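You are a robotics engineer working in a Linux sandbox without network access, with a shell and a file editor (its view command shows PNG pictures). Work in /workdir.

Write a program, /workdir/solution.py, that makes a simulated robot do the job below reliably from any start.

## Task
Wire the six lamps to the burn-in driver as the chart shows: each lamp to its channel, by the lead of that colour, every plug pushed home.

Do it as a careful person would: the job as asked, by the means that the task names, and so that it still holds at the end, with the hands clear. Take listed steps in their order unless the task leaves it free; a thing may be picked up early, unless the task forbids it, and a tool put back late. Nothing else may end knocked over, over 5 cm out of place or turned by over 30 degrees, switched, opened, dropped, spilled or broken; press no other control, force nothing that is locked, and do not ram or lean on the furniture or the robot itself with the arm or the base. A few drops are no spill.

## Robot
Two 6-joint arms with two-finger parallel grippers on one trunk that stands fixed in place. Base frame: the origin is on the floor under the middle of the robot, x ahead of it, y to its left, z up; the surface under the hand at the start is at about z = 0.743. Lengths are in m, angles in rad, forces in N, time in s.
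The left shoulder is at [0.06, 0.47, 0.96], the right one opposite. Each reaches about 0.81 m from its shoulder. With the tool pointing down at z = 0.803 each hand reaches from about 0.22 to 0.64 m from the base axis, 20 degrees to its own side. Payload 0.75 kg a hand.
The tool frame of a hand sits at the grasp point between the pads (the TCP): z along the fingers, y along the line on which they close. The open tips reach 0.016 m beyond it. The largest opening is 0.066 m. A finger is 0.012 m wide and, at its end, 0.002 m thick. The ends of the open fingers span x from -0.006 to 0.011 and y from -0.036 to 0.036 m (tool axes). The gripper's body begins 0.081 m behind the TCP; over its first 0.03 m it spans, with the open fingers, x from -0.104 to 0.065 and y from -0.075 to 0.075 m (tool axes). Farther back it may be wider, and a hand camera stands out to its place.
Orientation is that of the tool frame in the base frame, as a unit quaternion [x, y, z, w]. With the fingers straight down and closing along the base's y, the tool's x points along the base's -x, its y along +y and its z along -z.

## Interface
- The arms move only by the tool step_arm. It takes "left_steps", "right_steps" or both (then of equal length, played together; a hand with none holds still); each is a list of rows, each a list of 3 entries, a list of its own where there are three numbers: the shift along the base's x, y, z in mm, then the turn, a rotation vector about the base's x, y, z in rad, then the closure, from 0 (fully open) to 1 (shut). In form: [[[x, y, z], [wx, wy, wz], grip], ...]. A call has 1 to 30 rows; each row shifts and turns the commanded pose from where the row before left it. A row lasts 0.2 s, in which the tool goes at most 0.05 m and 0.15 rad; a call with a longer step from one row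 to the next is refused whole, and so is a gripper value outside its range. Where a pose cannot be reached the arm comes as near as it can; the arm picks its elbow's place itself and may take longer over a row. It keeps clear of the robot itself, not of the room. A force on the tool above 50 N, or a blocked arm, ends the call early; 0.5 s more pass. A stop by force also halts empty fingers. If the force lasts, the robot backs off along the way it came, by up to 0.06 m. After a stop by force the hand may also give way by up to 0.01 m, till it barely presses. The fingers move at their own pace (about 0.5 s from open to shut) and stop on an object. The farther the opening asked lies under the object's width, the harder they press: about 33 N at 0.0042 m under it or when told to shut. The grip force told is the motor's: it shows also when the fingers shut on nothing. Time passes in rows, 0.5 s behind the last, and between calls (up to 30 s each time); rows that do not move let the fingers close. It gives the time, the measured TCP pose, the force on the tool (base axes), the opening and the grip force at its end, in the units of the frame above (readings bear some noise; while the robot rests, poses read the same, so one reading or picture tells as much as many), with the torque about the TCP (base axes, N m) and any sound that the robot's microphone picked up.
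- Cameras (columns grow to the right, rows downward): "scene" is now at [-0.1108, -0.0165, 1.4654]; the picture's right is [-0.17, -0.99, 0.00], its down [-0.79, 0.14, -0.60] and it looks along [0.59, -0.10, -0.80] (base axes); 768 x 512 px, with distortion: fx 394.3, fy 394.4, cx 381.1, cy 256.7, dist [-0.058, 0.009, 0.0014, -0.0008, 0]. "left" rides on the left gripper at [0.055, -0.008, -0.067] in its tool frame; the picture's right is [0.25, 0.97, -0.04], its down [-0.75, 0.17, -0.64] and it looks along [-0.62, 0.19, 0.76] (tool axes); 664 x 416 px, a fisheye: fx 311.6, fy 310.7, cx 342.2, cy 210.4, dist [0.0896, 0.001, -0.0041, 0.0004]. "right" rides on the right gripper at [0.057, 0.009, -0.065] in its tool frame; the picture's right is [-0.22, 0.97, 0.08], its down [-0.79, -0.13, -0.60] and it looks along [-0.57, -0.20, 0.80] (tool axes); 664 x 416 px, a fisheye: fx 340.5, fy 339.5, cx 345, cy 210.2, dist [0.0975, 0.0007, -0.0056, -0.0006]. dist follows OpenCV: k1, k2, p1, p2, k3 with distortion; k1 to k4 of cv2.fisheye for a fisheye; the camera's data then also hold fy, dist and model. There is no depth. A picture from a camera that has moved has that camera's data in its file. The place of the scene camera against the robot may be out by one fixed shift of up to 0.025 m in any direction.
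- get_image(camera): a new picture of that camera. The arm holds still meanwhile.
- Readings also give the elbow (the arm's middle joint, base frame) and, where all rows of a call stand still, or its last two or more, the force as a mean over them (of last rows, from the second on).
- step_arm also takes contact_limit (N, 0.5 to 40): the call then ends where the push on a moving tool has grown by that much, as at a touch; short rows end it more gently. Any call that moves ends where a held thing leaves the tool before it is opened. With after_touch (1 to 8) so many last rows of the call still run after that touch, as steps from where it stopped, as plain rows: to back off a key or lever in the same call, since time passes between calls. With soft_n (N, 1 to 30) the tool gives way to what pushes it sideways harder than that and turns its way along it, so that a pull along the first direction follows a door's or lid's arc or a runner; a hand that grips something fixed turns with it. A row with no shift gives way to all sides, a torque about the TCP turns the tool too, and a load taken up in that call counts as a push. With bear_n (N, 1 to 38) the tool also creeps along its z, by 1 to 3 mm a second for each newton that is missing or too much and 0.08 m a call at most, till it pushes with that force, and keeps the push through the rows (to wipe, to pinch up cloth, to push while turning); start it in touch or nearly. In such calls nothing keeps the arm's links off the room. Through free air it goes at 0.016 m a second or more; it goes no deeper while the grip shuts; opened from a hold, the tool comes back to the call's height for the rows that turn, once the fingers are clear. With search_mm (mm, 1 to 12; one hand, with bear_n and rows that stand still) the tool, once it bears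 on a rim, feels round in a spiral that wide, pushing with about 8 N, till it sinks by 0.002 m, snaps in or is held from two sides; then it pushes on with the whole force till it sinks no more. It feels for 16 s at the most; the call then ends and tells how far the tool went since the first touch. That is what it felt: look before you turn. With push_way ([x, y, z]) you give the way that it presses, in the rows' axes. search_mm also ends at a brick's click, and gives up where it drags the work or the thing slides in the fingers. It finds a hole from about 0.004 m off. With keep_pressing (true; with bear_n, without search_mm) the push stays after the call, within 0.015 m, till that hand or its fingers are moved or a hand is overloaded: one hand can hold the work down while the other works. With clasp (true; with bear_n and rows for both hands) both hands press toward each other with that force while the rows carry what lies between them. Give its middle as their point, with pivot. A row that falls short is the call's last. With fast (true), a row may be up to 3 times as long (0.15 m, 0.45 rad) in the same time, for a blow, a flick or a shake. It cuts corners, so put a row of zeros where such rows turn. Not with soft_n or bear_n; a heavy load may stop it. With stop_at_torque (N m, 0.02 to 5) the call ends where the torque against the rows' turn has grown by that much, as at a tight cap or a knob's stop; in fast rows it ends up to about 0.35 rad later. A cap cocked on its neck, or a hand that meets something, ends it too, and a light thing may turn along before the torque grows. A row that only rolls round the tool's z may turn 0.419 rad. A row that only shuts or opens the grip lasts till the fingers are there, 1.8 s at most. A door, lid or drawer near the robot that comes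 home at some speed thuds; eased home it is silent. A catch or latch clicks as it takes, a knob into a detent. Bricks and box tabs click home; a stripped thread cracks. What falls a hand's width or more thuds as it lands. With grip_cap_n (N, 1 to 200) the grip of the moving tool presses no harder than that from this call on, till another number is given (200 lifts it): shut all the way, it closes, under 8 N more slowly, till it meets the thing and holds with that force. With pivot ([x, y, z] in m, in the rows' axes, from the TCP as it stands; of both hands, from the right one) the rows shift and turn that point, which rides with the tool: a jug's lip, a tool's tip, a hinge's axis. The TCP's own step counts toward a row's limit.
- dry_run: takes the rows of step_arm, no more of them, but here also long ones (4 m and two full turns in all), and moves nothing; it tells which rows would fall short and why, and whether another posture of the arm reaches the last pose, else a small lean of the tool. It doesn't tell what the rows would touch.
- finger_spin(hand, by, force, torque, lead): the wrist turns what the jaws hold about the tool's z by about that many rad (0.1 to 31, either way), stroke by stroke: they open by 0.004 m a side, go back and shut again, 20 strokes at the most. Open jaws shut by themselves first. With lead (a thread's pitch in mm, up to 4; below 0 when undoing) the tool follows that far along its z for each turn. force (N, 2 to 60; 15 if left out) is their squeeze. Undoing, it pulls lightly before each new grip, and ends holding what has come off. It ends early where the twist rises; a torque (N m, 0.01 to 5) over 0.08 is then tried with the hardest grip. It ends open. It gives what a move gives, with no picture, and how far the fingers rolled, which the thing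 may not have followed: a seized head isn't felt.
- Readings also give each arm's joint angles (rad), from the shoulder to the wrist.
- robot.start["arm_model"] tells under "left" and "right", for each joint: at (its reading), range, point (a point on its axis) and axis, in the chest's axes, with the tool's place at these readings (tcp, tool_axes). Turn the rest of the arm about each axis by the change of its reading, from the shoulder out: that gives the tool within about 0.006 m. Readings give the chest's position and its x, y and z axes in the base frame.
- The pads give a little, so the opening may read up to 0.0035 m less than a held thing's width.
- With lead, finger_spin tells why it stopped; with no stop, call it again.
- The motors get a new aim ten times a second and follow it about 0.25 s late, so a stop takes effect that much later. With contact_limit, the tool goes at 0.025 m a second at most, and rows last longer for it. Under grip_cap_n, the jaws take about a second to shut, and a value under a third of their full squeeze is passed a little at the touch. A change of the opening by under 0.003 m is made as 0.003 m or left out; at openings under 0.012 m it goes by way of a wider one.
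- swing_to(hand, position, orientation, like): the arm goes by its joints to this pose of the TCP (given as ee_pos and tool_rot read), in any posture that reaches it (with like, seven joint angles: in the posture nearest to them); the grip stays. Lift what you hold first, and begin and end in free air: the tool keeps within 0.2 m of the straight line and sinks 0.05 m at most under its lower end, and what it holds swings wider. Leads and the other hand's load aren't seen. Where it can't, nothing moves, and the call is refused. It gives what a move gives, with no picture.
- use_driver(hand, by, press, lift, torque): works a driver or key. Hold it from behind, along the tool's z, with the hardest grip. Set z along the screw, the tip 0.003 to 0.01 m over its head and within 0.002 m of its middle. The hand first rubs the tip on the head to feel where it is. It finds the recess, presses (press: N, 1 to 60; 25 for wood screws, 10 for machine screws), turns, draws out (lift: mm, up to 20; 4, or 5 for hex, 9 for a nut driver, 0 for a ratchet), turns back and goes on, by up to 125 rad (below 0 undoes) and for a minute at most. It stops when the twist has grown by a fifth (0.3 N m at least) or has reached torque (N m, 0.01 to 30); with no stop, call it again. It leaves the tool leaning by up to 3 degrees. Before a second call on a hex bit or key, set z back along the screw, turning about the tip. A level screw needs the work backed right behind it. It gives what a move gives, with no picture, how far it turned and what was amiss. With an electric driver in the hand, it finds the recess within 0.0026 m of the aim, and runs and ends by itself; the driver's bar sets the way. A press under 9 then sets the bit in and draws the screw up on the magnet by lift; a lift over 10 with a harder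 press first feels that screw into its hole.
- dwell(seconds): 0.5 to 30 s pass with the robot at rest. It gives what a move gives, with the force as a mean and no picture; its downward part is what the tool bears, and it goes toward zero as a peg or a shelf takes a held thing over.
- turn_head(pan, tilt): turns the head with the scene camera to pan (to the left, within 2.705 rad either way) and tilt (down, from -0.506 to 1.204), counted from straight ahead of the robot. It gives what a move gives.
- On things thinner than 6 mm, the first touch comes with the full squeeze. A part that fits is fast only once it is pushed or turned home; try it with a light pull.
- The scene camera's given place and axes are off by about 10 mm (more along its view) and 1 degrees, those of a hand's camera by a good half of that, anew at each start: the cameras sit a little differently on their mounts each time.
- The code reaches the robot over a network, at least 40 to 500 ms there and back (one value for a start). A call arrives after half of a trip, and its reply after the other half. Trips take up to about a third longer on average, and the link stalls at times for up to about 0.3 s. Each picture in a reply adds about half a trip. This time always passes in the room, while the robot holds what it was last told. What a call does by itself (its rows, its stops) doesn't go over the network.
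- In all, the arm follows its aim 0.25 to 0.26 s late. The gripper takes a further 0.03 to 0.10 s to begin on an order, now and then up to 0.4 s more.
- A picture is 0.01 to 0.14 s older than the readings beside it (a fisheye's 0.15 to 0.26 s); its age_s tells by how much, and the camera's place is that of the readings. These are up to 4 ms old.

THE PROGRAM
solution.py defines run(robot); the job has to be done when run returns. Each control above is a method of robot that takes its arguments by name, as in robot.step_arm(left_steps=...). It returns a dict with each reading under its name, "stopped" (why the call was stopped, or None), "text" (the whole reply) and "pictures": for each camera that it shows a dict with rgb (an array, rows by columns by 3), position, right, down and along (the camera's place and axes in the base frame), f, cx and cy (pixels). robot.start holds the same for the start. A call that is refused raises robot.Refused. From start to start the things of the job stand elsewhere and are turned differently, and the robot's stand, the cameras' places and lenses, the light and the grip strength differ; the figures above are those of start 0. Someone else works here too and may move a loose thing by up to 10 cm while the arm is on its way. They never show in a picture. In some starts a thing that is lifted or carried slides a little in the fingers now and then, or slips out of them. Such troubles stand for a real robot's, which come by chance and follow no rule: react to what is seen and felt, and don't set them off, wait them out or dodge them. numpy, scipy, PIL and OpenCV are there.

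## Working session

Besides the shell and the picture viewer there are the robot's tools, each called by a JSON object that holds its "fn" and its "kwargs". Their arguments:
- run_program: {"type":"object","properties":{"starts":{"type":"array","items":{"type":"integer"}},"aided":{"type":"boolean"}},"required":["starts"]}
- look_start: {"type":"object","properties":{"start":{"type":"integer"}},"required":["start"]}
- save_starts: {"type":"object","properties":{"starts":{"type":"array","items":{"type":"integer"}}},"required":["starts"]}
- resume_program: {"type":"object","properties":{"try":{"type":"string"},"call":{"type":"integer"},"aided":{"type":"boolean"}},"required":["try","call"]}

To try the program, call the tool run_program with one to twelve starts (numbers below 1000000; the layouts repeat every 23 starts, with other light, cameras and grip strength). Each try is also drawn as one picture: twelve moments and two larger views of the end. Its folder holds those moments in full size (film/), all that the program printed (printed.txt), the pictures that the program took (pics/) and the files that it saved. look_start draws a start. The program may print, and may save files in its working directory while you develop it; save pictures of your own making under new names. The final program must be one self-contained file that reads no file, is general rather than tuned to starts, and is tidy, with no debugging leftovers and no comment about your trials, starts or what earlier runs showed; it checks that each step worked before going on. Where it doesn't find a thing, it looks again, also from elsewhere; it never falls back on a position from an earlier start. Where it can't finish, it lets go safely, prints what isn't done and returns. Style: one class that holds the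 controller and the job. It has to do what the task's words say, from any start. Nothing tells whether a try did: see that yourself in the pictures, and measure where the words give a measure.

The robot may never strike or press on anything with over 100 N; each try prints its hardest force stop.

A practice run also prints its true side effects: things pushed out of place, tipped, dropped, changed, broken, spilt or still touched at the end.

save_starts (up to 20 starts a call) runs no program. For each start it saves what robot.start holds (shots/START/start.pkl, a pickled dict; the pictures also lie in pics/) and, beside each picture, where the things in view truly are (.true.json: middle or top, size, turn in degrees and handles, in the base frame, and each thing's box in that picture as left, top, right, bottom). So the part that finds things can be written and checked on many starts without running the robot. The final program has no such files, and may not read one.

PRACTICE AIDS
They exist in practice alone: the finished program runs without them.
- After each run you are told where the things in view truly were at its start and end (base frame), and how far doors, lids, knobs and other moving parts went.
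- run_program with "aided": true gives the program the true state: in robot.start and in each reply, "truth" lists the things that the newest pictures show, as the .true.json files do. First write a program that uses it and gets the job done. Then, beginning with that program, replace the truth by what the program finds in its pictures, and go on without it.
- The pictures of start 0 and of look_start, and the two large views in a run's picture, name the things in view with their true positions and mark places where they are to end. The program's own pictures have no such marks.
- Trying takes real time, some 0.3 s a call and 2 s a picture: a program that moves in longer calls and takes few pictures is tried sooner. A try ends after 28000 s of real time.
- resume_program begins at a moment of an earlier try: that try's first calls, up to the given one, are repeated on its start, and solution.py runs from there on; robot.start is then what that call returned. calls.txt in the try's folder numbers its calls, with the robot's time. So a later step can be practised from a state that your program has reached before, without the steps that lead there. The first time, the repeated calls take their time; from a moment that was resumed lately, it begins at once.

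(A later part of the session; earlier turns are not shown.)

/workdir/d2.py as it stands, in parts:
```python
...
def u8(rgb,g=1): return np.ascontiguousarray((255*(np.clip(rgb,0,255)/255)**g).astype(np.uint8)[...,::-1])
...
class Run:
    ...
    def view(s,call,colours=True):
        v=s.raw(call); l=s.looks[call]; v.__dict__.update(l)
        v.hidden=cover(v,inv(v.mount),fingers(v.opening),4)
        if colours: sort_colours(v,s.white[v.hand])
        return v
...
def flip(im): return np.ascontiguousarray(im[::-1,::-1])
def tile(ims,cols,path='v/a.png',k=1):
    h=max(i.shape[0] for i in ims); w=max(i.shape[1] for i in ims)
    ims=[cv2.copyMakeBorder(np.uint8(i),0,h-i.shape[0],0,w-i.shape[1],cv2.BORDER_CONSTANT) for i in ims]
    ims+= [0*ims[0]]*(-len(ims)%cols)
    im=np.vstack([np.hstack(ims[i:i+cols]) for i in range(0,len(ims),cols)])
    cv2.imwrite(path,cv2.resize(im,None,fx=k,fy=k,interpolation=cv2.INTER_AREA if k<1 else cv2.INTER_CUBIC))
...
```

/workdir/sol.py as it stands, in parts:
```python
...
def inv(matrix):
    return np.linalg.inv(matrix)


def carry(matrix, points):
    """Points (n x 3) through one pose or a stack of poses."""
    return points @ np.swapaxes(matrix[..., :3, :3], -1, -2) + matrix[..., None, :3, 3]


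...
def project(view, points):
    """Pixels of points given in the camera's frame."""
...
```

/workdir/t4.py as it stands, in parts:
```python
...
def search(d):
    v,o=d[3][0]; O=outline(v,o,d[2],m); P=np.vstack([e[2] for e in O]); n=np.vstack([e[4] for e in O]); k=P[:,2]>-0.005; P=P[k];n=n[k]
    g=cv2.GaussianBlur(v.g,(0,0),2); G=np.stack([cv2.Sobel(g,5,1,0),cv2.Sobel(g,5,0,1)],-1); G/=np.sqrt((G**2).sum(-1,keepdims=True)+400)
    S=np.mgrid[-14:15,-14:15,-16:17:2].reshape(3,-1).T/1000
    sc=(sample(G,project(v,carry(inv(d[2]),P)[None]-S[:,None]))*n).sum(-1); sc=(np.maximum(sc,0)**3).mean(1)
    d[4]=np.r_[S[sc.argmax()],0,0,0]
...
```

```bash
cd /workdir && cat > lg.py <<'E'
import sys,re,glob
# compact one-line-per-job view; -f: only troubled jobs
only='-f' in sys.argv
for pat in [a for a in sys.argv[1:] if a[0]!='-']:
  for f in sorted(glob.glob(f'runs/{pat}/out.txt')):
    print('==',f.split('/')[1]); cur=None; out=[]; miss=''
    for l in open(f):
        t=l.split()
        if len(t)<2: continue
        k=t[1]; br=re.findall(r'\[([^\]]*)\]',l); v=[b.split() for b in br]
        if k=='plugs': miss+=t[-1]
        elif k=='JOB':
            cur=[f"{t[0]} {t[2][0]} {t[3]} {t[4][0]} a{t[5]} c{t[6]} t{t[7]} ({v[0][0]},{v[0][1]},{v[0][3]})"+(f">({v[1][0]},{v[1][1]})" if len(v)>1 else '')+(' MISS'+miss if miss!='0' else '')]; out.append(cur); miss=''
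        elif cur is None:
            if k not in('mount','sightings') or not only: print(l.strip()[:150])
        elif k=='refit':
            if float(t[2])<0.7 or float(t[3])<0: cur.append(f'refit{t[2]}/{t[3]}')
        elif k=='blocked':
            b=min(map(float,v[0]))
            if b>0.3: cur.append(f'blk{b}')
        elif k=='shut': cur.append('s%.1f'%(1000*float(t[2])))
        elif k=='held':
            if max(float(t[2]),float(t[3]))<0.5 or float(t[3])>float(t[2])+.1 or float(v[0][2])>3.5: cur.append(f'held{t[2]}/{t[3]}[{v[0][0]},{v[0][2]},{v[0][5]}]{t[-1]}')
        elif k=='pin': cur.append(f'pin[{",".join(v[0])}]r{t[-3]}/{t[-1]}')
        elif k=='push': cur.append(f'{t[3]}/{t[4]}'+('*' if t[5]=='True' else ''))
        elif k=='seat': cur.append(f'seat{t[2]}/{t[3]}')
        elif k=='inspect':
            if abs(float(v[0][0]))>1.5 or float(t[3])<0.5 or t[-1]!='True' or not any(c.startswith('i') for c in cur[1:]): cur.append(f'i{t[2]}:{t[3]}[{v[0][0]},{v[0][2]}]'+('' if t[-1]=='True' else 'blind'))
        elif k=='AGAIN': cur.append(f'AGAIN[{",".join(v[0])}]')
        elif k=='CALL': cur.append(t[0]+(':STOP' if 'stopped' in l else ':REACH' if 'reach' in l else ':'+' '.join(t[2:])[:40].upper()))
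        elif k=='FAILED': cur.append('FAILED')
        else: out.append([l.strip()[:150],'END'])
    for c in out:
        s=' '.join(c)
        if not only or re.search('[A-Z]{3}',s): print(s.removesuffix(' END'))
E
python3 lg.py 014_start49 014_start53; python3 lg.py 014_start48 | cut -c1-220
```

```text
== 014_start49
11 mount 0.94
21 sightings [np.int64(326), np.int64(114), np.int64(209), np.int64(250), np.int64(90)]
29 mount 0.96
39 sightings [np.int64(162), np.int64(141), np.int64(186), np.int64(209), np.int64(122)]
52 r white N a0.0 c-1.39 t0.5 (-64,-70,1480)>(-170,-83) refit0.6/-0.06 refit0.57/-0.13 s13.0
76 l red A a0.0 c-0.57 t0.5 (-91,83,-967) s11.5 pin[0.1,-0.5,-1.5]r-0.0/0.439 1.3/20 3.1/23 4.6/31 7.3/35 9.5/41* seat9.7/49 iA:1.0[-0.6,-0.1]
115 r white N a0.0 c-0.49 t0.5 (-80,-106,-767)>(-211,-35) s11.5
141 l yellow C a0.0 c0.46 t0.5 (-232,199,-1330) s11.5 pin[-0.4,0.4,-0.5]r-0.0/0.493 0.5/22 0.8/15 3.1/30 4.7/37 5.7/35 8.1/34* seat9.0/44 iC:1.0[-0.8,-0.2]
181 r orange F a0.0 c0.43 t0.5 (-214,-175,977) s11.5 pin[0.4,0.9,0.2]r0.0/0.403 1.3/15 1.8/25 4.0/24 5.5/33 7.4/31 9.7/35* seat10.0/45 iF:1.0[-0.6,-0.1]
221 l red 2 a0.0 c0.52 t0.5 (-140,24,-1205) s11.3 pin[1.3,-0.2,-1.2]r-0.4/0.523 2.5/28 2.9/19 5.3/28 6.2/40 10.2/34* 241:STOP seat10.1/4 i2:0.93[0.8,-0.1]
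258 l blue B a0.0 c0.65 t0.5 (-273,-8,-1429) s11.5 pin[0.8,-0.3,-1.4]r-0.0/0.458 2.1/21 4.0/27 5.2/33 6.5/32 9.2/35* seat10.1/45 iB:1.0[-0.3,-0.2]
298 r orange 4 a0.0 c0.91 t0.5 (-247,-150,1631) s11.5 pin[-0.6,-1.0,0.2]r0.5/0.524 0.6/13 0.7/24 1.9/24 3.3/27 4.7/32 8.2/30* seat9.0/46 i4:0.99[-0.0,-0.1]
339 l blue 3 a0.0 c0.99 t0.5 (-278,32,-1863) MISS1 s11.5 pin[0.5,0.1,-0.0]r-0.5/0.518 3.2/11 5.2/32 5.9/35 7.6/39 10.8/38* 361:STOP seat10.6/5 i3:0.81[0.8,0.0]
378 l yellow N a0.0 c1.9 t0.5 (-196,137,-1842)>(-259,-11) MISS1 s11.5 391:HEARD: THUD
403 r yellow 5 a0.0 c0.37 t0.5 (-216,-31,-1023) s11.5 held0.78/0.78[-3.0,3.6,379.7]0.0115 held0.98/0.98[-3.1,3.8,376.0]0.0113 held0.98/0.94[-2.9,3.7,372.7]0.0113 pin[-0.2,0.4,-0.7]r0.4/0.517 1.0/26 1.7/30 1.8/30 1.8/30 4.6/34 7.6/39* seat8.8/44 i5:0.99[-0.5,-0.1]
443 r white E a0.0 c1.26 t0.5 (-189,-63,-1352) MISS1 refit0.59/0.14 FAILED
466 l white N a0.0 c2.31 t0.5 (-230,-87,-2228)>(-259,-119) MISS1 s11.5
492 r white E a0.0 c0.11 t0.5 (-235,-99,-1529) MISS1 s12.1 held0.09/0.63[-2.2,-2.2,428.7]0.0119 held0.61/0.84[2.5,-2.2,410.7]0.0115 pin[1.0,-0.7,0.8]r0.0/0.43 1.3/24 2.3/24 2.7/29 4.9/29 5.7/33 6.8/32 7.0/36 10.0/39* seat10.3/39 iE:0.58[-0.4,-0.1]
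534 r white 6 a0.0 c0.25 t0.5 (-122,-102,3174) MISS1 s11.5 pin[0.7,1.3,-0.3]r0.2/0.517 2.1/22 4.2/31 5.4/35 7.4/38 10.0/34* 559:STOP seat9.9/6 i6:0.99[0.1,-0.0]
576 r green N a0.0 c2.54 t0.51 (-162,-172,2065)>(-203,-164) MISS1 blk1.0 FAILED
594 r green N a0.034 c2.38 t0.5 (-154,-210,1862)>(-197,-239) MISS1 s2.9
621 r green D a0.0 c-0.08 t0.5 (-161,-244,16) MISS1 s11.3 pin[-0.7,0.9,0.0]r0.0/0.473 -0.7/32 -0.6/33 -0.6/31 -0.5/39 -0.4/48 AGAIN[-0.9,0.7,-0.1] pin[-0.2,0.6,-0.3]r0.0/0.473 0.2/22 0.9/30 0.9/33 1.1/36 4.5/32 8.5/33* 656:STOP seat8.5/4 iD:0.92[-0.1,-0.1]
707 r green N a0.034 c2.64 t0.5 (-137,-207,1681)>(-245,0) MISS110 s1.8
734 l green 1 a0.0 c0.19 t0.5 (-223,19,1275) s11.5 AGAIN[0.8,-1.4,-2.3] pin[-1.0,-0.7,-0.3]r-0.3/0.513 3.0/11 3.2/33 3.6/41 3.7/36 759:STOP 3.4/4 AGAIN[3.4,2.0,0.0] pin[-0.8,0.1,0.3]r-0.3/0.513 3.0/23 3.6/39 3.8/41 769:STOP 3.0/6 AGAIN[3.0,1.4,1.2] pin[0.1,-0.3,0.0]r-0.3/0.514 3.3/23 5.0/28 6.6/29 7.8/35 9.1/40 9.3/34 10.5/44 783:STOP 11.5/11* i1:0.92[-0.5,-0.1]
813 END [] 2 6
real 2319 cpu 133
== 014_start53
11 mount 0.95
21 sightings [np.int64(167), np.int64(123), np.int64(237), np.int64(162), np.int64(163)]
29 mount 0.98
39 sightings [np.int64(129), np.int64(120), np.int64(180), np.int64(276), np.int64(122)]
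52 l red A a0.0 c-1.05 t0.5 (-63,-10,-1355) s11.0 pin[-0.2,0.9,-0.7]r-0.0/0.427 0.9/21 2.0/25 3.2/23 4.4/27 8.2/25* seat8.4/42 iA:1.0[-0.5,-0.2]
92 r white E a0.0 c-0.6 t0.5 (-86,-174,1060) s11.7 pin[-0.0,1.2,-1.0]r0.0/0.401 1.0/12 2.2/25 4.2/29 8.4/26* seat8.7/38 iE:0.8[-0.6,-0.1]
130 r white 6 a0.0 c0.11 t0.5 (-127,-142,1009) s10.9 pin[-0.3,0.6,-1.1]r0.0/0.522 0.3/27 0.7/30 3.3/22 5.7/35 6.5/39 151:STOP 6.2/9 AGAIN[6.2,-0.1,-0.2] pin[0.1,1.1,-0.1]r0.0/0.521 0.8/29 2.6/18 4.1/17 6.0/39 6.7/39 7.2/35 164:STOP 7.1/10* i6:1.0[-3.5,-0.1] FAILED
181 l blue B a0.0 c0.42 t0.5 (-210,222,-1652) MISS1 s10.9 pin[-0.4,-1.3,-0.6]r-0.0/0.465 0.4/21 1.7/28 2.0/30 3.6/23 7.4/29* seat8.2/28 iB:1.0[-0.7,-0.1] i6:1.0[-3.5,-0.0]
224 r green D a0.0 c0.49 t0.5 (-195,-82,1944) MISS1 s10.9 pin[0.3,0.1,-0.9]r0.0/0.438 3.2/17 4.8/21 6.0/22 7.7/31 8.3/32 11.7/37* seat11.8/42 i6:1.0[-3.6,-0.0]
268 l yellow C a0.0 c0.13 t0.5 (-110,137,-713) MISS1 s0.0 i6:1.0[-3.7,-0.0] FAILED
292 l yellow N a0.034 c-0.0 t0.5 (-112,165,-1007)>(-185,84) MISS1 s1.9 i6:1.0[-3.6,-0.0]
320 r orange F a0.0 c0.55 t0.5 (-225,-155,2379) MISS2 s10.9 pin[0.8,0.0,-0.3]r0.0/0.363 2.5/15 3.8/21 5.4/26 9.6/22* seat10.3/35 i6:1.0[-3.7,-0.0]
363 l yellow C a0.0 c0.85 t0.5 (-168,63,-856) MISS2 s11.2 pin[-0.4,-1.0,-1.1]r-0.0/0.495 0.8/18 1.5/29 3.5/35 7.7/34* seat7.9/42 iC:1.0[-1.0,-0.2] i6:1.0[-3.6,-0.1]
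404 l red 2 a0.0 c0.87 t0.53 (-164,143,-2152) MISS1 s10.9 pin[-0.3,-1.2,-0.2]r-0.4/0.518 1.3/21 2.5/30 4.2/32 5.4/35 9.2/27* seat9.3/48 427:STOP i2:0.89[0.5,-0.0] i6:1.0[-3.7,-0.0]
448 r white 6 a0.0 c0.9 t0.5 (-19,-93,32) s10.9 pin[4.7,-0.2,-0.3]r0.0/0.519 4.9/23 5.0/19 5.1/27 5.4/26 6.4/23 6.4/35 6.5/37 6.5/39 6.6/43 i6:1.0[-4.5,-0.1] FAILED
482 r green N a0.29 c1.17 t0.5 (-54,-216,410)>(-101,-323) i6:1.0[-2.8,-2.5] FAILED
502 r green N a0.314 c2.24 t0.52 (-73,-231,472)>(-125,-155) 511:STOP s0.0 i6:1.0[-4.5,-0.0] FAILED
528 r green N a0.306 c1.69 t0.55 (-66,-202,-72)>(-137,-167) s0.0 i6:1.0[-4.6,-0.1] FAILED
== 014_start48
11 mount 0.98
21 sightings [np.int64(106), np.int64(106), np.int64(194), np.int64(187), np.int64(46)]
29 mount 0.95
39 sightings [np.int64(186), np.int64(57), np.int64(281), np.int64(183), np.int64(138)]
54 r white N a0.105 c-1.6 t0.5 (-54,-258,1154)>(-257,-47) MISS1 s2.4
81 l red N a0.0 c-1.42 t0.5 (-31,6,839)>(-223,0) MISS1 s12.2
108 r white E a0.0 c-1.22 t0.5 (-57,-128,670) MISS1 s12.5 held0.37/0.49[-2.6,-2.7,285.8]0.0122 pin[0.1,-0.5,-0.1]r0.0/0.543 0.3/10 0.2/33 0.4/39 0.4/23 0.5/50 AGAIN[0.3,-0.6,1.3] pin[0.4,0.2,-0.7]r0.0/0.541 0.4/27 0.6/17
187 l red A a0.0 c-0.12 t0.5 (-117,-91,-1738) MISS1 s12.2 pin[0.3,-0.4,-0.8]r-0.0/0.352 0.7/11 1.8/22 2.3/17 4.3/19 6.7/30 9.3/33* seat9.3/34 iA:1.0[-0.6,-0.1]
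230 l yellow C a0.0 c0.08 t0.5 (-123,127,-2007) MISS1 s12.2 AGAIN[-0.0,2.0,-0.2] pin[0.3,-0.9,0.0]r-0.0/0.401 1.9/12 4.1/19 5.9/24 9.3/21* seat10.3/35 iC:1.0[-0.4,-0.2]
278 r orange F a0.0 c0.51 t0.5 (-254,-109,1680) MISS1 s12.2 pin[0.1,0.6,-1.1]r0.0/0.489 0.8/24 1.3/23 3.2/21 4.2/28 7.1/33 9.5/42* seat9.8/45 iF:1.0[-0.4,-0.2]
321 l red 2 a0.0 c0.47 t0.5 (-235,165,-158) MISS1 s12.2 pin[0.0,-1.4,-0.6]r-0.0/0.481 0.7/22 3.8/11 6.7/14 9.5/32* seat9.6/44 i2:0.94[0.1,-0.2]
361 r green D a0.0 c0.53 t0.5 (-135,-165,1468) MISS1 s12.2 pin[0.5,-0.6,-0.8]r0.3/0.516 2.5/22 4.1/21 7.5/7 11.2/33* seat11.3/42 iD:0.34[-2.2,0.0]blind
401 l blue B a0.0 c0.65 t0.5 (-321,31,-2099) MISS1 s12.2 pin[-0.3,0.3,0.2]r-0.0/0.364 1.7/12 4.1/12 5.7/20 8.0/27 10.4/32* seat10.6/40 iB:1.0[-0.3,-0.1]
443 l blue 3 a0.0 c0.46 t0.5 (-180,67,-2282) s12.2 pin[0.2,-1.1,0.1]r-0.0/0.512 2.7/11 5.4/26 8.7/26* seat9.7/32 i3:0.92[0.1,-0.2]
484 l white 6 a0.0 c0.59 t0.5 (-157,-50,1095) s12.2 pin[-0.2,-0.8,-0.0]r-0.5/0.533 1.8/25 3.8/30 5.6/38 8.6/14* seat9.7/40 i6:0.66[0.3,0.0]
525 r white E a0.0 c0.53 t0.5 (-128,-13,1245) s12.2 held0.07/0.37[-3.3,-4.2,316.6]0.0122 AGAIN[-0.0,1.1,-1.7] held0.15/0.32[-4.0,8.5,1149.2]0.0122 iE:0.08[-3.3,-2.7] FAILED
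566 l yellow 5 a0.0 c0.67 t0.5 (-235,248,-2459) s12.2 pin[0.5,-0.1,-0.6]r-0.4/0.517 1.9/19 2.8/25 4.4/22 7.8/28 10.3/29* seat10.5/35 i5:0.96[-0.1,-0.0]
609 r white E a0.0 c0.73 t0.5 (-187,-42,1416) s12.2 pin[0.3,0.6,-0.5]r0.0/0.521 1.2/24 2.5/28 5.2/9 7.5/22 9.4/29* seat10.0/48 iE:0.59[-0.3,-0.1]
650 l orange 4 a0.0 c1.01 t0.5 (-276,-97,1414) s12.2 pin[-0.8,-1.1,-0.6]r-0.2/0.517 1.1/12 2.4/23 4.2/33 5.3/20 8.1/34* seat9.2/38 i4:0.94[-0.2,-0.1]
693 r green N a0.0 c1.47 t0.5 (-235,-164,1875)>(-259,-95) s12.2
719 l green 1 a0.0 c0.01 t0.5 (-255,-88,754) s12.2 pin[0.7,-1.1,-1.1]r-0.0/0.458 3.0/19 5.5/23 7.1/30 8.3/29 8.7/35 9.4/47 9.4/44 741:STOP 9.0/3 i1:0.99[-3.6,-0.2] FAILED
760 l green 1 a0.0 c0.9 t0.5 (-20,102,17) s12.2 pin[5.9,-1.6,-0.5]r0.0/0.458 5.9/13 6.0/20 6.0/22 6.2/30 6.5/32 7.7/40 7.8/44 7.9/40 775:STOP 7.4/4 i1:1.0[-3.1,-0.2] FAILED
794 l green 1 a0.0 c3.2 t0.8 (-20,102,14) s12.2 pin[6.1,-1.7,-0.5]r-0.0/0.459 6.1/20 6.3/18 6.4/15 6.5/21 6.6/22 6.8/24 9.0/30* seat9.0/37 i1:0.97[-3.4,-0.2] FAILED
861 l green 1 a0.0 c5.43 t1.03 (-20,102,12) MISS000 s12.2 pin[4.5,-2.4,-0.3]r-0.25/0.401 4.7/18 4.8/14 5.0/16 5.5/25 6.3/29 6.6/31 8.2/35 8.4/46 10.2/51 i1:0.96[-3.3,-0.1] FAILED
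929 l green 1 a0.0 c7.61 t1.36 (-20,102,22) MISS000 s13.2 pin[6.4,-0.4,0.0]r-0.0/0.458 6.5/20 6.3/15 6.4/18 6.7/23 7.3/25 8.0/32 8.5/42 9.4/40 944:STOP 11.7/3 i1:0.97[-3.2,-0.2] FAILED
995 l green 1 a0.0 c9.83 t1.59 (-20,102,2) MISS000 s12.2 pin[5.3,-1.0,-0.3]r-0.25/0.401 5.5/14 5.7/18 5.9/25 6.0/28 6.1/36 7.7/28 8.0/44 9.9/39 13.2/50 i1:0.97[-3.4,-0.0] FAILED
1063 l green 1 a0.0 c12.02 t1.92 (-20,102,17) MISS000 s13.7 i1:0.98[-3.8,-0.1] FAILED
1119 l green 1 a0.0 c13.45 t2.15 (-20,102,7) MISS000
```

```bash
cd /workdir && python3 lg.py -f 014_start4[67] 014_start5[0124567] | grep 'FAIL\|STOP\|AGAIN\|HEARD\|REACH\|==' | cut -c1-330; python3 lg.py 014_start48 | grep '^108' | cut -c200-700;  sed -n '/^794 JOB/,/^861 JOB/p' runs/014_start48/out.txt | grep -v inspect | cut -c1-120 | tail -12
```

```text
== 014_start46
78 r white E a0.0 c-0.89 t0.5 (-69,-163,-592) refit0.62/0.12 s11.7 held-0.12/0.36[4.9,7.5,972.3]0.0117 iE:0.08[-4.2,-2.7] FAILED
275 r white E a0.0 c-0.02 t0.5 (-125,-119,-685) s12.4 held0.07/0.36[5.9,-2.7,293.7]0.0123 iE:0.08[-3.5,-2.7] FAILED
== 014_start47
191 r white 6 a0.0 c0.35 t0.5 (-176,-100,1825) s12.2 held0.77/0.89[-10.0,7.7,333.2]0.0122 i6:0.0[2.0,0.0] FAILED
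470 l yellow 5 a0.0 c1.0 t0.5 (-195,64,-1491) s12.4 pin[-0.3,1.0,-1.3]r-0.5/0.523 1.8/15 2.2/25 4.3/27 7.1/36 9.7/35* 491:STOP seat9.6/3 i5:0.57[0.7,0.0]
== 014_start50
83 l red N a0.0 c-1.43 t0.5 (-59,-8,-1634)>(-154,-23) blk1.0 FAILED
== 014_start51
== 014_start52
54 l white N a0.0 c-0.99 t0.5 (-69,-23,-1319)>(-163,-72) 62:STOP FAILED
== 014_start54
103 l white 6 a0.0 c-0.15 t0.5 (-111,-26,1246) FAILED
166 r white E a0.0 c0.01 t0.5 (-157,-207,173) blk0.8 FAILED
== 014_start55
== 014_start56
195 l white 6 a0.0 c0.45 t0.5 (-155,-203,869) blk0.5 FAILED
291 l yellow C a0.0 c0.77 t0.5 (-159,86,-1090) s11.2 pin[-0.0,-0.2,0.3]r-0.0/0.421 0.9/17 1.4/13 1.6/26 3.7/26 6.0/38 8.0/44 12.9/42 20.2/36 315:STOP 19.9/8 iC:1.0[-3.4,-0.2] FAILED
407 l orange 4 a0.0 c1.64 t0.5 (-270,-192,1590) FAILED
493 l green D a0.0 c1.47 t0.5 (-287,70,1800) MISS1 refit0.67/0.13 s11.2 pin[0.3,1.3,-0.6]r-0.5/0.539 1.8/20 2.6/26 3.7/33 5.8/32 7.0/40 7.4/49 516:STOP 7.4/18 iD:0.89[-3.7,-0.1] FAILED
562 l blue B a0.0 c1.41 t0.58 (-200,125,1890) MISS1 refit0.61/-0.13 refit0.56/-0.09 blk1.0 FAILED
674 l blue B a0.0 c0.05 t0.5 (-224,290,1738) refit0.72/-0.03 s3.7 FAILED
696 l blue 3 a0.0 c0.96 t0.68 (-226,290,1762) refit0.51/-0.08 blk1.0 FAILED
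== 014_start57
118 r white E a0.0 c-0.88 t0.5 (-70,-155,516) s12.8 held0.44/0.55[-3.3,-1.3,150.8]0.0124 iE:0.07[-2.9,-2.6] FAILED
149 r white E a0.0 c-0.21 t0.5 (-120,-127,1047) s12.2 held0.42/0.54[-3.4,-1.7,148.6]0.012 iE:0.05[-2.6,-5.2] FAILED
0/0.541 0.4/27 0.6/17 0.7/40 0.8/33 1.2/19 AGAIN[0.7,-0.4,-0.8] pin[0.3,0.2,-0.9]r0.0/0.54 1.8/30 2.6/35 5.1/21 6.7/44 153:STOP 6.6/9 AGAIN[6.6,-1.3,1.9] pin[0.8,0.4,-0.3]r0.0/0.539 1.5/26 1.7/23 1.7/42 1.7/45 2.0/37 165:STOP 1.5/12 AGAIN[1.5,0.0,-0.9] iE:0.08[-2.9,-2.6] FAILED
802    push 8 6.3 18 False
803    push 12 6.4 15 False
804    push 16 6.5 21 False
805    push 20 6.6 22 False
806    push 24 6.8 24 False
807    push 28 9.0 30 True
808    seat 9.0 37
814 FAILED
829 plugs missing 0
846 plugs missing 0
861 plugs missing 0
861 JOB left green 1 0.0 5.43 1.03 [ -20  102   45   12 -249  367] False
```

```bash
cd /workdir && export OMP_NUM_THREADS=1 OPENBLAS_NUM_THREADS=1; grep -h 'inspect 1' runs/014_start48/out.txt | cut -c1-80; grep -h 'inspect 6' runs/014_start53/out.txt | head -1; cat >> d2.py <<'E'
def around(r,c,P,w=60,k=3,g=0.7):
    v=r.view(c,False); p=project(v,carry(inv(v.camera),np.array([P],float)))[0]
    im=flip(cv2.resize(cv2.getRectSubPix(u8(v.rgb,g),(2*w,2*w),tuple(map(float,p))),None,fx=k,fy=k,interpolation=cv2.INTER_CUBIC))
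    cv2.putText(im,str(c),(5,20),0,.7,(255,255,255),2); return im
def calls(r,pat): return [int(l.split()[0]) for l in open(f'runs/{r.name}/out.txt') if re.search(pat,l)]
E
python3 -c "
from d2 import *
r=Run('014_start48'); q=Run('014_start53'); c=calls(r,'inspect 1')
tile([around(r,c[0],[-.01,.1,.043],50),around(r,c[2],[-.01,.1,.043],50),around(r,calls(r,'inspect 2')[0],[-.01,.06,.043],50),around(q,calls(q,'inspect 6')[0],[-.01,-.095,.04],50)],4)"
```

```text
745 inspect 1 0.99 [-3.6 -0.8 -0.2 92.0 12.5 16.7] True
779 inspect 1 1.0 [-3.1 -0.4 -0.2 -46.9 16.1 15.3] True
814 inspect 1 0.97 [-3.4 -0.4 -0.2 78.5 12.2 8.6] True
882 inspect 1 0.96 [-3.3 -0.9 -0.1 -341.3 8.3 24.6] True
948 inspect 1 0.97 [-3.2 -0.1 -0.2 45.5 12.1 -0.8] True
1016 inspect 1 0.97 [-3.4 -0.7 -0.0 -276.9 6.3 18.7] True
1072 inspect 1 0.98 [-3.8 -0.6 -0.1 -191.7 12.0 5.5] True
168 inspect 6 1.0 [-3.5 -0.8 -0.1 18.4 8.3 36.8] True
```

View /workdir/v/a.png

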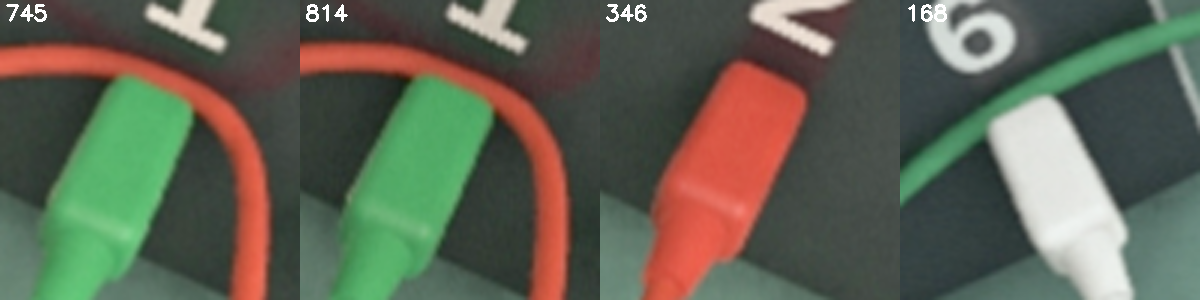

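```bash
cd /workdir && wc -l src/*.py rec.py && cat src/p0_head.py && cat src/p7_job.py
```

```text
   51 src/p0_head.py
   44 src/p1_glyphs.py
  142 src/p2_geom.py
  169 src/p3_rig.py
  117 src/p4_arm.py
  250 src/p5_plug.py
   42 src/p6_chart.py
  276 src/p7_job.py
  388 src/p8_plan.py
   48 rec.py
 1527 total
"""Wires six lamps to the burn-in driver as the chart shows.

All work is done in the rig frame: its origin lies on the bench under the middle of the driver's front, x runs into
the sockets, y to the left and z up. The parts' shapes are given at their nominal size; their true size is measured.
"""
from types import SimpleNamespace

import cv2
import numpy as np
from scipy.ndimage import gaussian_filter1d
from scipy.optimize import linear_sum_assignment
from scipy.spatial import KDTree
from scipy.spatial.transform import Rotation

HANDS = {"left": 1, "right": -1}

# The rig: a lamp box, the driver and a lamp box, with their fronts in one plane.
SOCKETS = dict(zip("ABC123456DEF", (0.35, 0.275, 0.2, 0.1, 0.06, 0.02, -0.02, -0.06, -0.1, -0.2, -0.275, -0.35)))
SOCKET_HEIGHT, FOOT = 0.043, 0.0045
BOXES = ((0.1645, 0.3855, 0.075, 1), (-0.128, 0.128, 0.094, -1), (-0.3855, -0.1645, 0.075, 1))  # y, y, top, shade

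# A finger in the tool frame, y counted from its pad: the wedge of its end, and the bulk behind that.
FINGER_END = np.array([[8.66, 0, 16], [-1.24, 0, 16], [8.66, 1.8, 16], [-1.24, 1.8, 16],
                       [-15.74, 3.9, -25], [17, 3.9, -25], [17, 19.4, -25], [-12, 19.4, -25]]) / 1000
FINGER_BULK = np.array([[x, y, z] for y, z, xs in ((3.9, -25, (-16, 17)), (22, -25, (-16, 17)), (48, -42, (-22, 22)),
                                                   (8.6, -75, (-33, 27)), (52, -75, (-33, 27))) for x in xs]) / 1000
CORNERS = np.mgrid[-1:2, -1:2, -1:2].reshape(3, -1).T
HAND_BODY = CORNERS * [0.085, 0.075, 0.015] + [-0.02, 0, -0.096]
CAMERA_BODY = CORNERS * [0.022, 0.022, 0.013] + [0, 0, -0.013]  # in the camera's frame
DECK_FRONT, DECK_TOP = 0.16, 0.845  # the robot's own deck in the base frame, with some room
GAP = 0.022  # the opening with which the fingers go round a plug
PINCH = np.array([0.0037, 0, 0.0135])  # where the middle of a held plug should be
FRICTION = np.array([2.7, 17.0, 6.5, 3.0, 4.0, 5.0]) / 1000  # how far each joint trails its command
STIFFNESS = np.array([140, 250, 320, 90, 200, 40])  # of each joint's motor, in N m per rad
USUAL_POSTURE = np.array([0.6, 0.5, 1.6, 0, 0.8, 0.4])
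JOINT_LOW, JOINT_HIGH = [-2.9, -1.7, 0.6, -2.0, 0.2, -2.9], [2.9, 1.17, 3.0, 2.0, 2.1, 2.9]  # of postures to work in
ARM_PLAY = np.diag([0.0012] * 3 + [0.005] * 3 + [0]) ** 2  # what the calibration leaves of a hand camera's error
READING_NOISE = np.repeat([0.00005, 0.0012], 3)

# A plug in its own frame: x runs from the middle of the body to the pin.
PLUG_HALF = np.array([0.01376, 0.00626, 0.00626])
PIN_TIP, BOOT_END, PLUG_HEIGHT, CABLE_HEIGHT = 0.0232, -0.0255, 0.006, 0.002
CABLE_STEP = 0.008
LEAD_LENGTH = 0.49
BLOOM = 0.6  # pixels by which a plug looks wider than it is
COLOURS = {"red": (0.62, 0.195, 0.185), "orange": (0.54, 0.305, 0.155), "yellow": (0.475, 0.40, 0.125),
           "green": (0.205, 0.495, 0.30), "blue": (0.17, 0.28, 0.55), "white": (0.333, 0.333, 0.333)}
MAP_CORNER, MAP_STEP, MAP_SIZE = np.array([0, 0.62]), 0.0015, (850, 310)  # the bench as seen from above

# The hand's x, z and lean for a row of views of the bench: the usual one, and two for a closer look.
LOOKOUTS = ((-0.25, 0.17, -0.36), (-0.16, 0.13, -0.15), (-0.3, 0.14, -0.55))


class Wiring:
    """The controller and the job."""

    def __init__(self, robot):
        self.robot = robot
        self.arms = [SimpleNamespace(name=name, side=side, index=index, chain=make_chain(robot.start, name), grip=0.0,
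                                     lead=np.zeros(6), sightings=[], fix=np.eye(4), parked=False)
                     for index, (name, side) in enumerate(HANDS.items())]
        self.expected = np.r_[0, 0, 0, 0, 1.0, np.zeros(48)]
        self.numbers = self.expected.copy()
        self.chart = {}  # socket: colour
        self.home = set()  # the sockets that have their plug
        self.hanging = {}  # socket: a plug that is in it, but not home
        self.unsure = set()  # the sockets that have to be looked at
        self.snapped = False
        self.failures = []  # jobs that went wrong
        self.spots = []  # where leads were put down: colour, place
        self.take_readings(robot.start)

    # ------------------------------------------------------------ where the hands are

    @property
    def size(self):
        return self.numbers[4]

    def take_readings(self, reply):
        self.stopped = reply.get("stopped")
        self.snapped |= "snap" in str(reply.get("heard"))
        if "pop" in str(reply.get("heard")):
            self.unsure |= self.home
        for arm in self.arms:
            told = pose(reply[arm.name + "_ee_pos"], Rotation.from_quat(reply[arm.name + "_tool_rot"]).as_rotvec())
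            rough = np.array(reply[arm.name + "_joint angles"])[JOINTS]
            arm.joints = solve(lambda joints: to_six(inv(told) @ forward(arm.chain, joints)) / READING_NOISE,
                               rough, np.full(6, 0.0006), rough, rounds=1, soft=1e3)[0]
            arm.opening = reply[arm.name + "_opening"]
            arm.force = np.linalg.norm(reply[arm.name + "_contact_force"])

    def true_pose(self, arm, joints, part=np.eye(4), numbers=None):
        """Where the tool, or a part on it, truly is in the rig frame at these joint readings.

        The numbers are the rig's place, turn and size, and for each arm the joints' offsets, their sag under the
        hand's weight, their errors of scale, and the twist of the hand on the wrist.
        """
        numbers = self.numbers if numbers is None else numbers
        offset, sag, gain, twist = np.split(numbers[..., 5 + 24 * arm.index:29 + 24 * arm.index], 4, -1)
        bent = joints + offset + sag * gravity_levers(arm.chain, joints) + gain * np.sin(joints - USUAL_POSTURE)
        return inv(yawed(numbers[..., :3], numbers[..., 3])) @ forward(arm.chain, bent) @ from_six(twist) @ part

    def from_base(self, points):
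        return carry(inv(yawed(self.numbers[:3], self.numbers[3])), np.array(points, float))

    def to_base(self, points):
        return carry(yawed(self.numbers[:3], self.numbers[3]), np.array(points, float))

    def socket(self, name):
        return sized(np.array([[0, SOCKETS[name], SOCKET_HEIGHT]]), self.size)[0]

    def seat(self, name):
        """The pose of a plug that is home in a socket."""
        return pose(self.socket(name) - [PLUG_HALF[0] * self.size, 0, 0])

    def tool(self, arm):
        return arm.fix @ self.true_pose(arm, arm.joints)

    def stance(self, arm, tool=None):
        """The stance for a pose of the tool; by default the present one."""
        tool = self.tool(arm) if tool is None else tool
        yaw, roll, pitch = Rotation.from_matrix(tool[:3, :3]).as_euler("ZXY")
        yaw = wrapped(yaw + 0.9 * arm.side) - 0.9 * arm.side
        return np.r_[carry(tool, PINCH[None])[0], yaw, roll, wrapped(np.pi - pitch)]

    def posture(self, arm, stance, near=None):
        """Joint readings for a stance, or None if it is out of reach."""
        if near is None:
            ahead, aside, _ = self.to_base([stance[:3]])[0] - arm.chain.points[0]
            waist = -arm.side * np.arctan2(aside, ahead)
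            near = [waist, 0.6, 1.6, 0, 0.9, wrapped(waist + arm.side * (stance[3] + self.numbers[3]))]
        return inverse(lambda joints: arm.fix @ self.true_pose(arm, joints), stance_pose(stance), near)

    def can_take(self, arm, tool):
        """Whether the arm has a sound posture for this pose of the tool."""
        joints = self.posture(arm, self.stance(arm, tool))
        if joints is None or meets_deck(carry(forward(arm.chain, joints), arm.points)):
            return False
        return np.all((JOINT_LOW < wrapped(joints)) & (wrapped(joints) < JOINT_HIGH))

    def stretch(self, arm, tools):
        """How far the wrist is from the shoulder, for a stack of tool poses."""
        wrist = carry(inv(arm.chain.tool), arm.chain.points[4:5])
        return np.linalg.norm(self.to_base(carry(tools, wrist))[..., 0, :] - arm.chain.points[1], axis=-1)

    def has_room(self, arm, tools):
        """For a stack of tool poses: whether the hand keeps off the rig, its plugs, the bench and the robot's deck."""
        points = carry(tools, arm.points)
        x, y, z = np.moveaxis(points, -1, 0)
        hits = (x > -0.006) & (z < np.where(np.abs(y) < 0.14, 0.105, 0.145)) | (x > 0.1) | (np.abs(y) > 0.56)
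        hits |= (z < 0.008) & (arm.points[:, 2] < -0.02)
        for name in self.home:
            hits |= (x > -0.052) & (z < 0.056) & (np.abs(y - self.socket(name)[1]) < 0.018)
        return ~hits.any(-1) & ~meets_deck(self.to_base(points))

    # ------------------------------------------------------------ moving

    def command(self, arm, aims, rest):
        """Takes the motors' aim through these joint angles. Tells whether that ran without a stop."""
        rows = []
        for aim in aims:
            before, after = forward(arm.chain, np.array([arm.aim, aim]))
            shift, turn = (after - before)[:3, 3] * 1000, to_six(after @ inv(before))[3:]
            parts = int(max(np.linalg.norm(shift) / 49, np.linalg.norm(turn) / 0.148)) + 1
            rows += [[(shift / parts).tolist(), (turn / parts).tolist(), arm.grip]] * parts
            arm.aim = aim
        rows += [[[0, 0, 0], [0, 0, 0], arm.grip]] * rest
        for first in range(0, len(rows), 30):
            self.take_readings(self.robot.step_arm(**{arm.name + "_steps": rows[first:first + 30]}))
            if self.stopped:
                arm.aim, arm.lead = arm.joints, np.zeros(6)
                return False
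        return True

    def drive(self, arm, path, rest):
        """Plays a path of joint readings. Each joint is commanded ahead by what its friction holds back."""
        arm.aim, last, aims = arm.joints + arm.lead, arm.joints, []
        for joints in path:
            arm.lead = np.clip(arm.lead + FRICTION * (joints - last) / 0.0006, -FRICTION, FRICTION)
            aims.append(joints + arm.lead)
            last = joints
        return self.command(arm, aims, rest)

    def move(self, arm, *stances, pace=0.04):
        """Goes through the stances on straight lines, by pace a row. Tells whether that ran without a stop."""
        here, joints, path = self.stance(arm), arm.joints, []
        for stance in stances:
            change = np.array(stance, float) - here
            end = self.posture(arm, stance)
            if end is not None:
                wrist_turn = arm.side * (wrapped(end[5]) - joints[5])
                change[3] = wrist_turn + wrapped(change[3] - wrist_turn)
            length = max(np.linalg.norm(change[:3]), 0.28 * np.linalg.norm(change[3:]))
            count = int(max(1.57 * length / pace, np.sqrt(length / 0.002))) + 1
            for share in np.sin(np.arange(1, count + 1) / count * np.pi / 2) ** 2:
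                found = self.posture(arm, here + share * change, joints)
                if found is not None:
                    joints = np.clip(found, arm.chain.limits[:, 0] + 0.025, arm.chain.limits[:, 1] - 0.025)
                    path.append(joints)
            here = here + change
        arm.parked = False
        return self.drive(arm, path, rest=1 if pace > 0.02 else 2)

    def travel(self, arm, stance, *further):
        """Goes up, across and down to a stance, as low as the hand has room, with the other arm out of the way."""
        self.park(self.arms[1 - arm.index])
        here = self.stance(arm)
        for height in (0.068, 0.1, 0.13, 0.16, 0.19):
            route = [raised(end, max(height - end[2], 0)) for end in (here, stance)]
            if self.has_room(arm, stance_pose(np.linspace(*route, 20)))[1:-1].all():
                break
        return self.move(arm, *route, stance, *further)

    def settle(self, arm, stance, within):
        """Goes the last bit to a stance, and corrects it. Tells whether the hand came that near."""
        for _ in range(3):
            if not self.move(arm, stance, pace=0.01):
                return False
            if np.linalg.norm((self.stance(arm) - stance)[:3]) < within:
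                return True
        return False

    def press(self, arm, stance, force, point):
        """Aims at a stance with the motors wound up so that this point of the tool pushes straight along x."""
        joints = self.posture(arm, stance, arm.joints)
        behind = self.posture(arm, stance - [0.001, 0, 0, 0, 0, 0], arm.joints)
        if joints is None or behind is None:
            return False
        depths = self.true_pose(arm, joints + np.vstack([np.zeros(6), 1e-5 * np.eye(6)]), pose(point))[:, 0, 3]
        arm.lead = FRICTION * np.clip((joints - behind) / 0.0002, -1, 1) * np.clip(force / 4, -1, 1)
        aim = joints + arm.lead + force * (depths[1:] - depths[0]) / 1e-5 / STIFFNESS
        return self.command(arm, np.linspace(arm.aim, aim, 5)[1:], rest=2)

    def set_opening(self, arm, opening):
        arm.grip = closure(opening)
        self.drive(arm, [], rest=2)

    def park(self, arm):
        if not arm.parked:
            arm.grip = 0.0
            self.move(arm, np.r_[self.from_base([[0.27, 0.4 * arm.side, 1.02]])[0], -self.numbers[3], 0, 0])
            arm.parked = True

    # ------------------------------------------------------------ looking

    def picture(self, arm):
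        view = make_view(self.robot.get_image(camera=arm.name)["pictures"][arm.name])
        view.opening = arm.opening
        return view

    def look(self, arm, spans=(0.008, 0.02), learn=True):
        """A picture of a hand camera with its pose in the rig frame. Where the rig shows, that corrects the arm."""
        view = self.picture(arm)
        view.hidden = cover(view, inv(arm.mount), fingers(arm.opening), 4)
        modelled = self.true_pose(arm, arm.joints, arm.mount)
        view.sighting = next(filter(None, (locate_camera(view, modelled, self.size, span) for span in spans)), None)
        arm.fix = np.eye(4)
        if view.sighting:
            weight = inv(view.sighting.doubt + ARM_PLAY)
            if learn:
                arm.sightings.append((arm.joints, view.sighting.camera, view.sighting.size, np.linalg.cholesky(weight).T))
                self.calibrate()
                modelled = self.true_pose(arm, arm.joints, arm.mount)
            error = np.r_[to_six(inv(modelled) @ view.sighting.camera), view.sighting.size - self.size]
            arm.fix = modelled @ from_six(ARM_PLAY @ weight @ error) @ inv(modelled)
        view.camera = arm.fix @ modelled
        return view

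    def calibrate(self):
        """Fits the rig's place and the arms' errors to all sightings of the rig."""
        records = [(arm, *map(np.array, zip(*arm.sightings))) for arm in self.arms if arm.sightings]

        def residuals(stack):
            errors = [weights @ np.dstack([to_six(inv(seen) @ self.true_pose(arm, joints, arm.mount, stack[:, None])),
                                           stack[:, 4:5] - sizes])[..., None] for arm, joints, seen, sizes, weights in records]
            return np.hstack([error.reshape(len(stack), -1) for error in errors])

        arm_spread = np.r_[0.02, 0.02, 0.02, 0.05, 0.04, 0.05, [0.04] * 6, [0.012] * 6, [0.003] * 3, [0.015] * 3]
        spread = np.r_[0.03, 0.03, 0.015, 0.02, 0.02, arm_spread, arm_spread]
        self.numbers = solve(residuals, self.numbers, spread, self.expected, soft=3.0)[0]

    def survey_rig(self):
        """Finds the rig and reads the chart with the scene camera, the arms out of its way."""
        for arm in self.arms:
            self.park(arm)
        for pan, tilt in ((0.1, 0.8), (0.4, 0.8), (-0.2, 0.8), (0.1, 0.6), (0.1, 1.0)):
            self.take_readings(self.robot.turn_head(pan=pan, tilt=tilt))
            view = make_view(self.robot.get_image(camera="scene")["pictures"]["scene"])
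            score, rig = find_rig(view, 0.743)
            if score > 0.6:
                self.expected[:5] = self.numbers[:5] = rig
                self.chart = read_chart(view, inv(yawed(rig[:3], rig[3])) @ view.told)
                if self.chart:
                    return True
        return False

    def learn_arm(self, arm):
        """Finds the camera's place on the hand, then the arm's errors and the camera's white from views of the rig."""
        def at(base_y, x, z, yaw, roll, lean):
            y = np.clip(self.from_base([[0.45, base_y * arm.side, 0.8]])[0, 1], -0.3, 0.3)
            return [x, y, z, yaw * arm.side, roll * arm.side, lean]

        self.park(self.arms[1 - arm.index])
        mounts = []
        for stance in (at(0.2, -0.24, 0.18, 0, 0, -0.1), at(0.3, -0.26, 0.16, 0, 0, -0.4), at(0.1, -0.2, 0.2, 0, 0, 0.2)):
            self.move(arm, stance)
            views = []
            for opening in (0.016, 0.038, 0.066):
                self.set_opening(arm, opening)
                views.append(self.picture(arm))
            mounts.append(fit_mount(views, inv(forward(arm.chain, arm.joints)) @ views[-1].told))
            self.note("mount", round(mounts[-1][1], 2))
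            if mounts[-1][1] > 0.4:
                break
        arm.mount, _ = max(mounts, key=lambda mount: mount[1])
        arm.points = hand_points(arm.mount)
        views = []
        for stance in (at(0.17, -0.14, 0.13, 0, 0, 0.35), at(0.28, -0.1, 0.08, 0, 0, 0.3),
                       at(0.05, -0.085, 0.07, 0, -0.3, 0.45), at(0.1, -0.16, 0.07, -0.9, 0, 0.45),
                       at(0.2, -0.2, 0.09, 0.6, 0, 0.3), at(0.12, -0.11, 0.1, 0, 0, 0.4),
                       at(0.24, -0.13, 0.1, -0.4, 0, 0.4), at(0.33, -0.12, 0.09, 0.3, 0, 0.4)):
            if len(arm.sightings) < 5:
                self.move(arm, stance)
                views.append(self.look(arm, spans=(0.021, 0.05) if arm.sightings else (0.05,)))
        arm.white = find_white(views, self.size)
        self.note("sightings", [v.sighting and v.sighting.marks for v in views])
        return len(arm.sightings) >= 3
```

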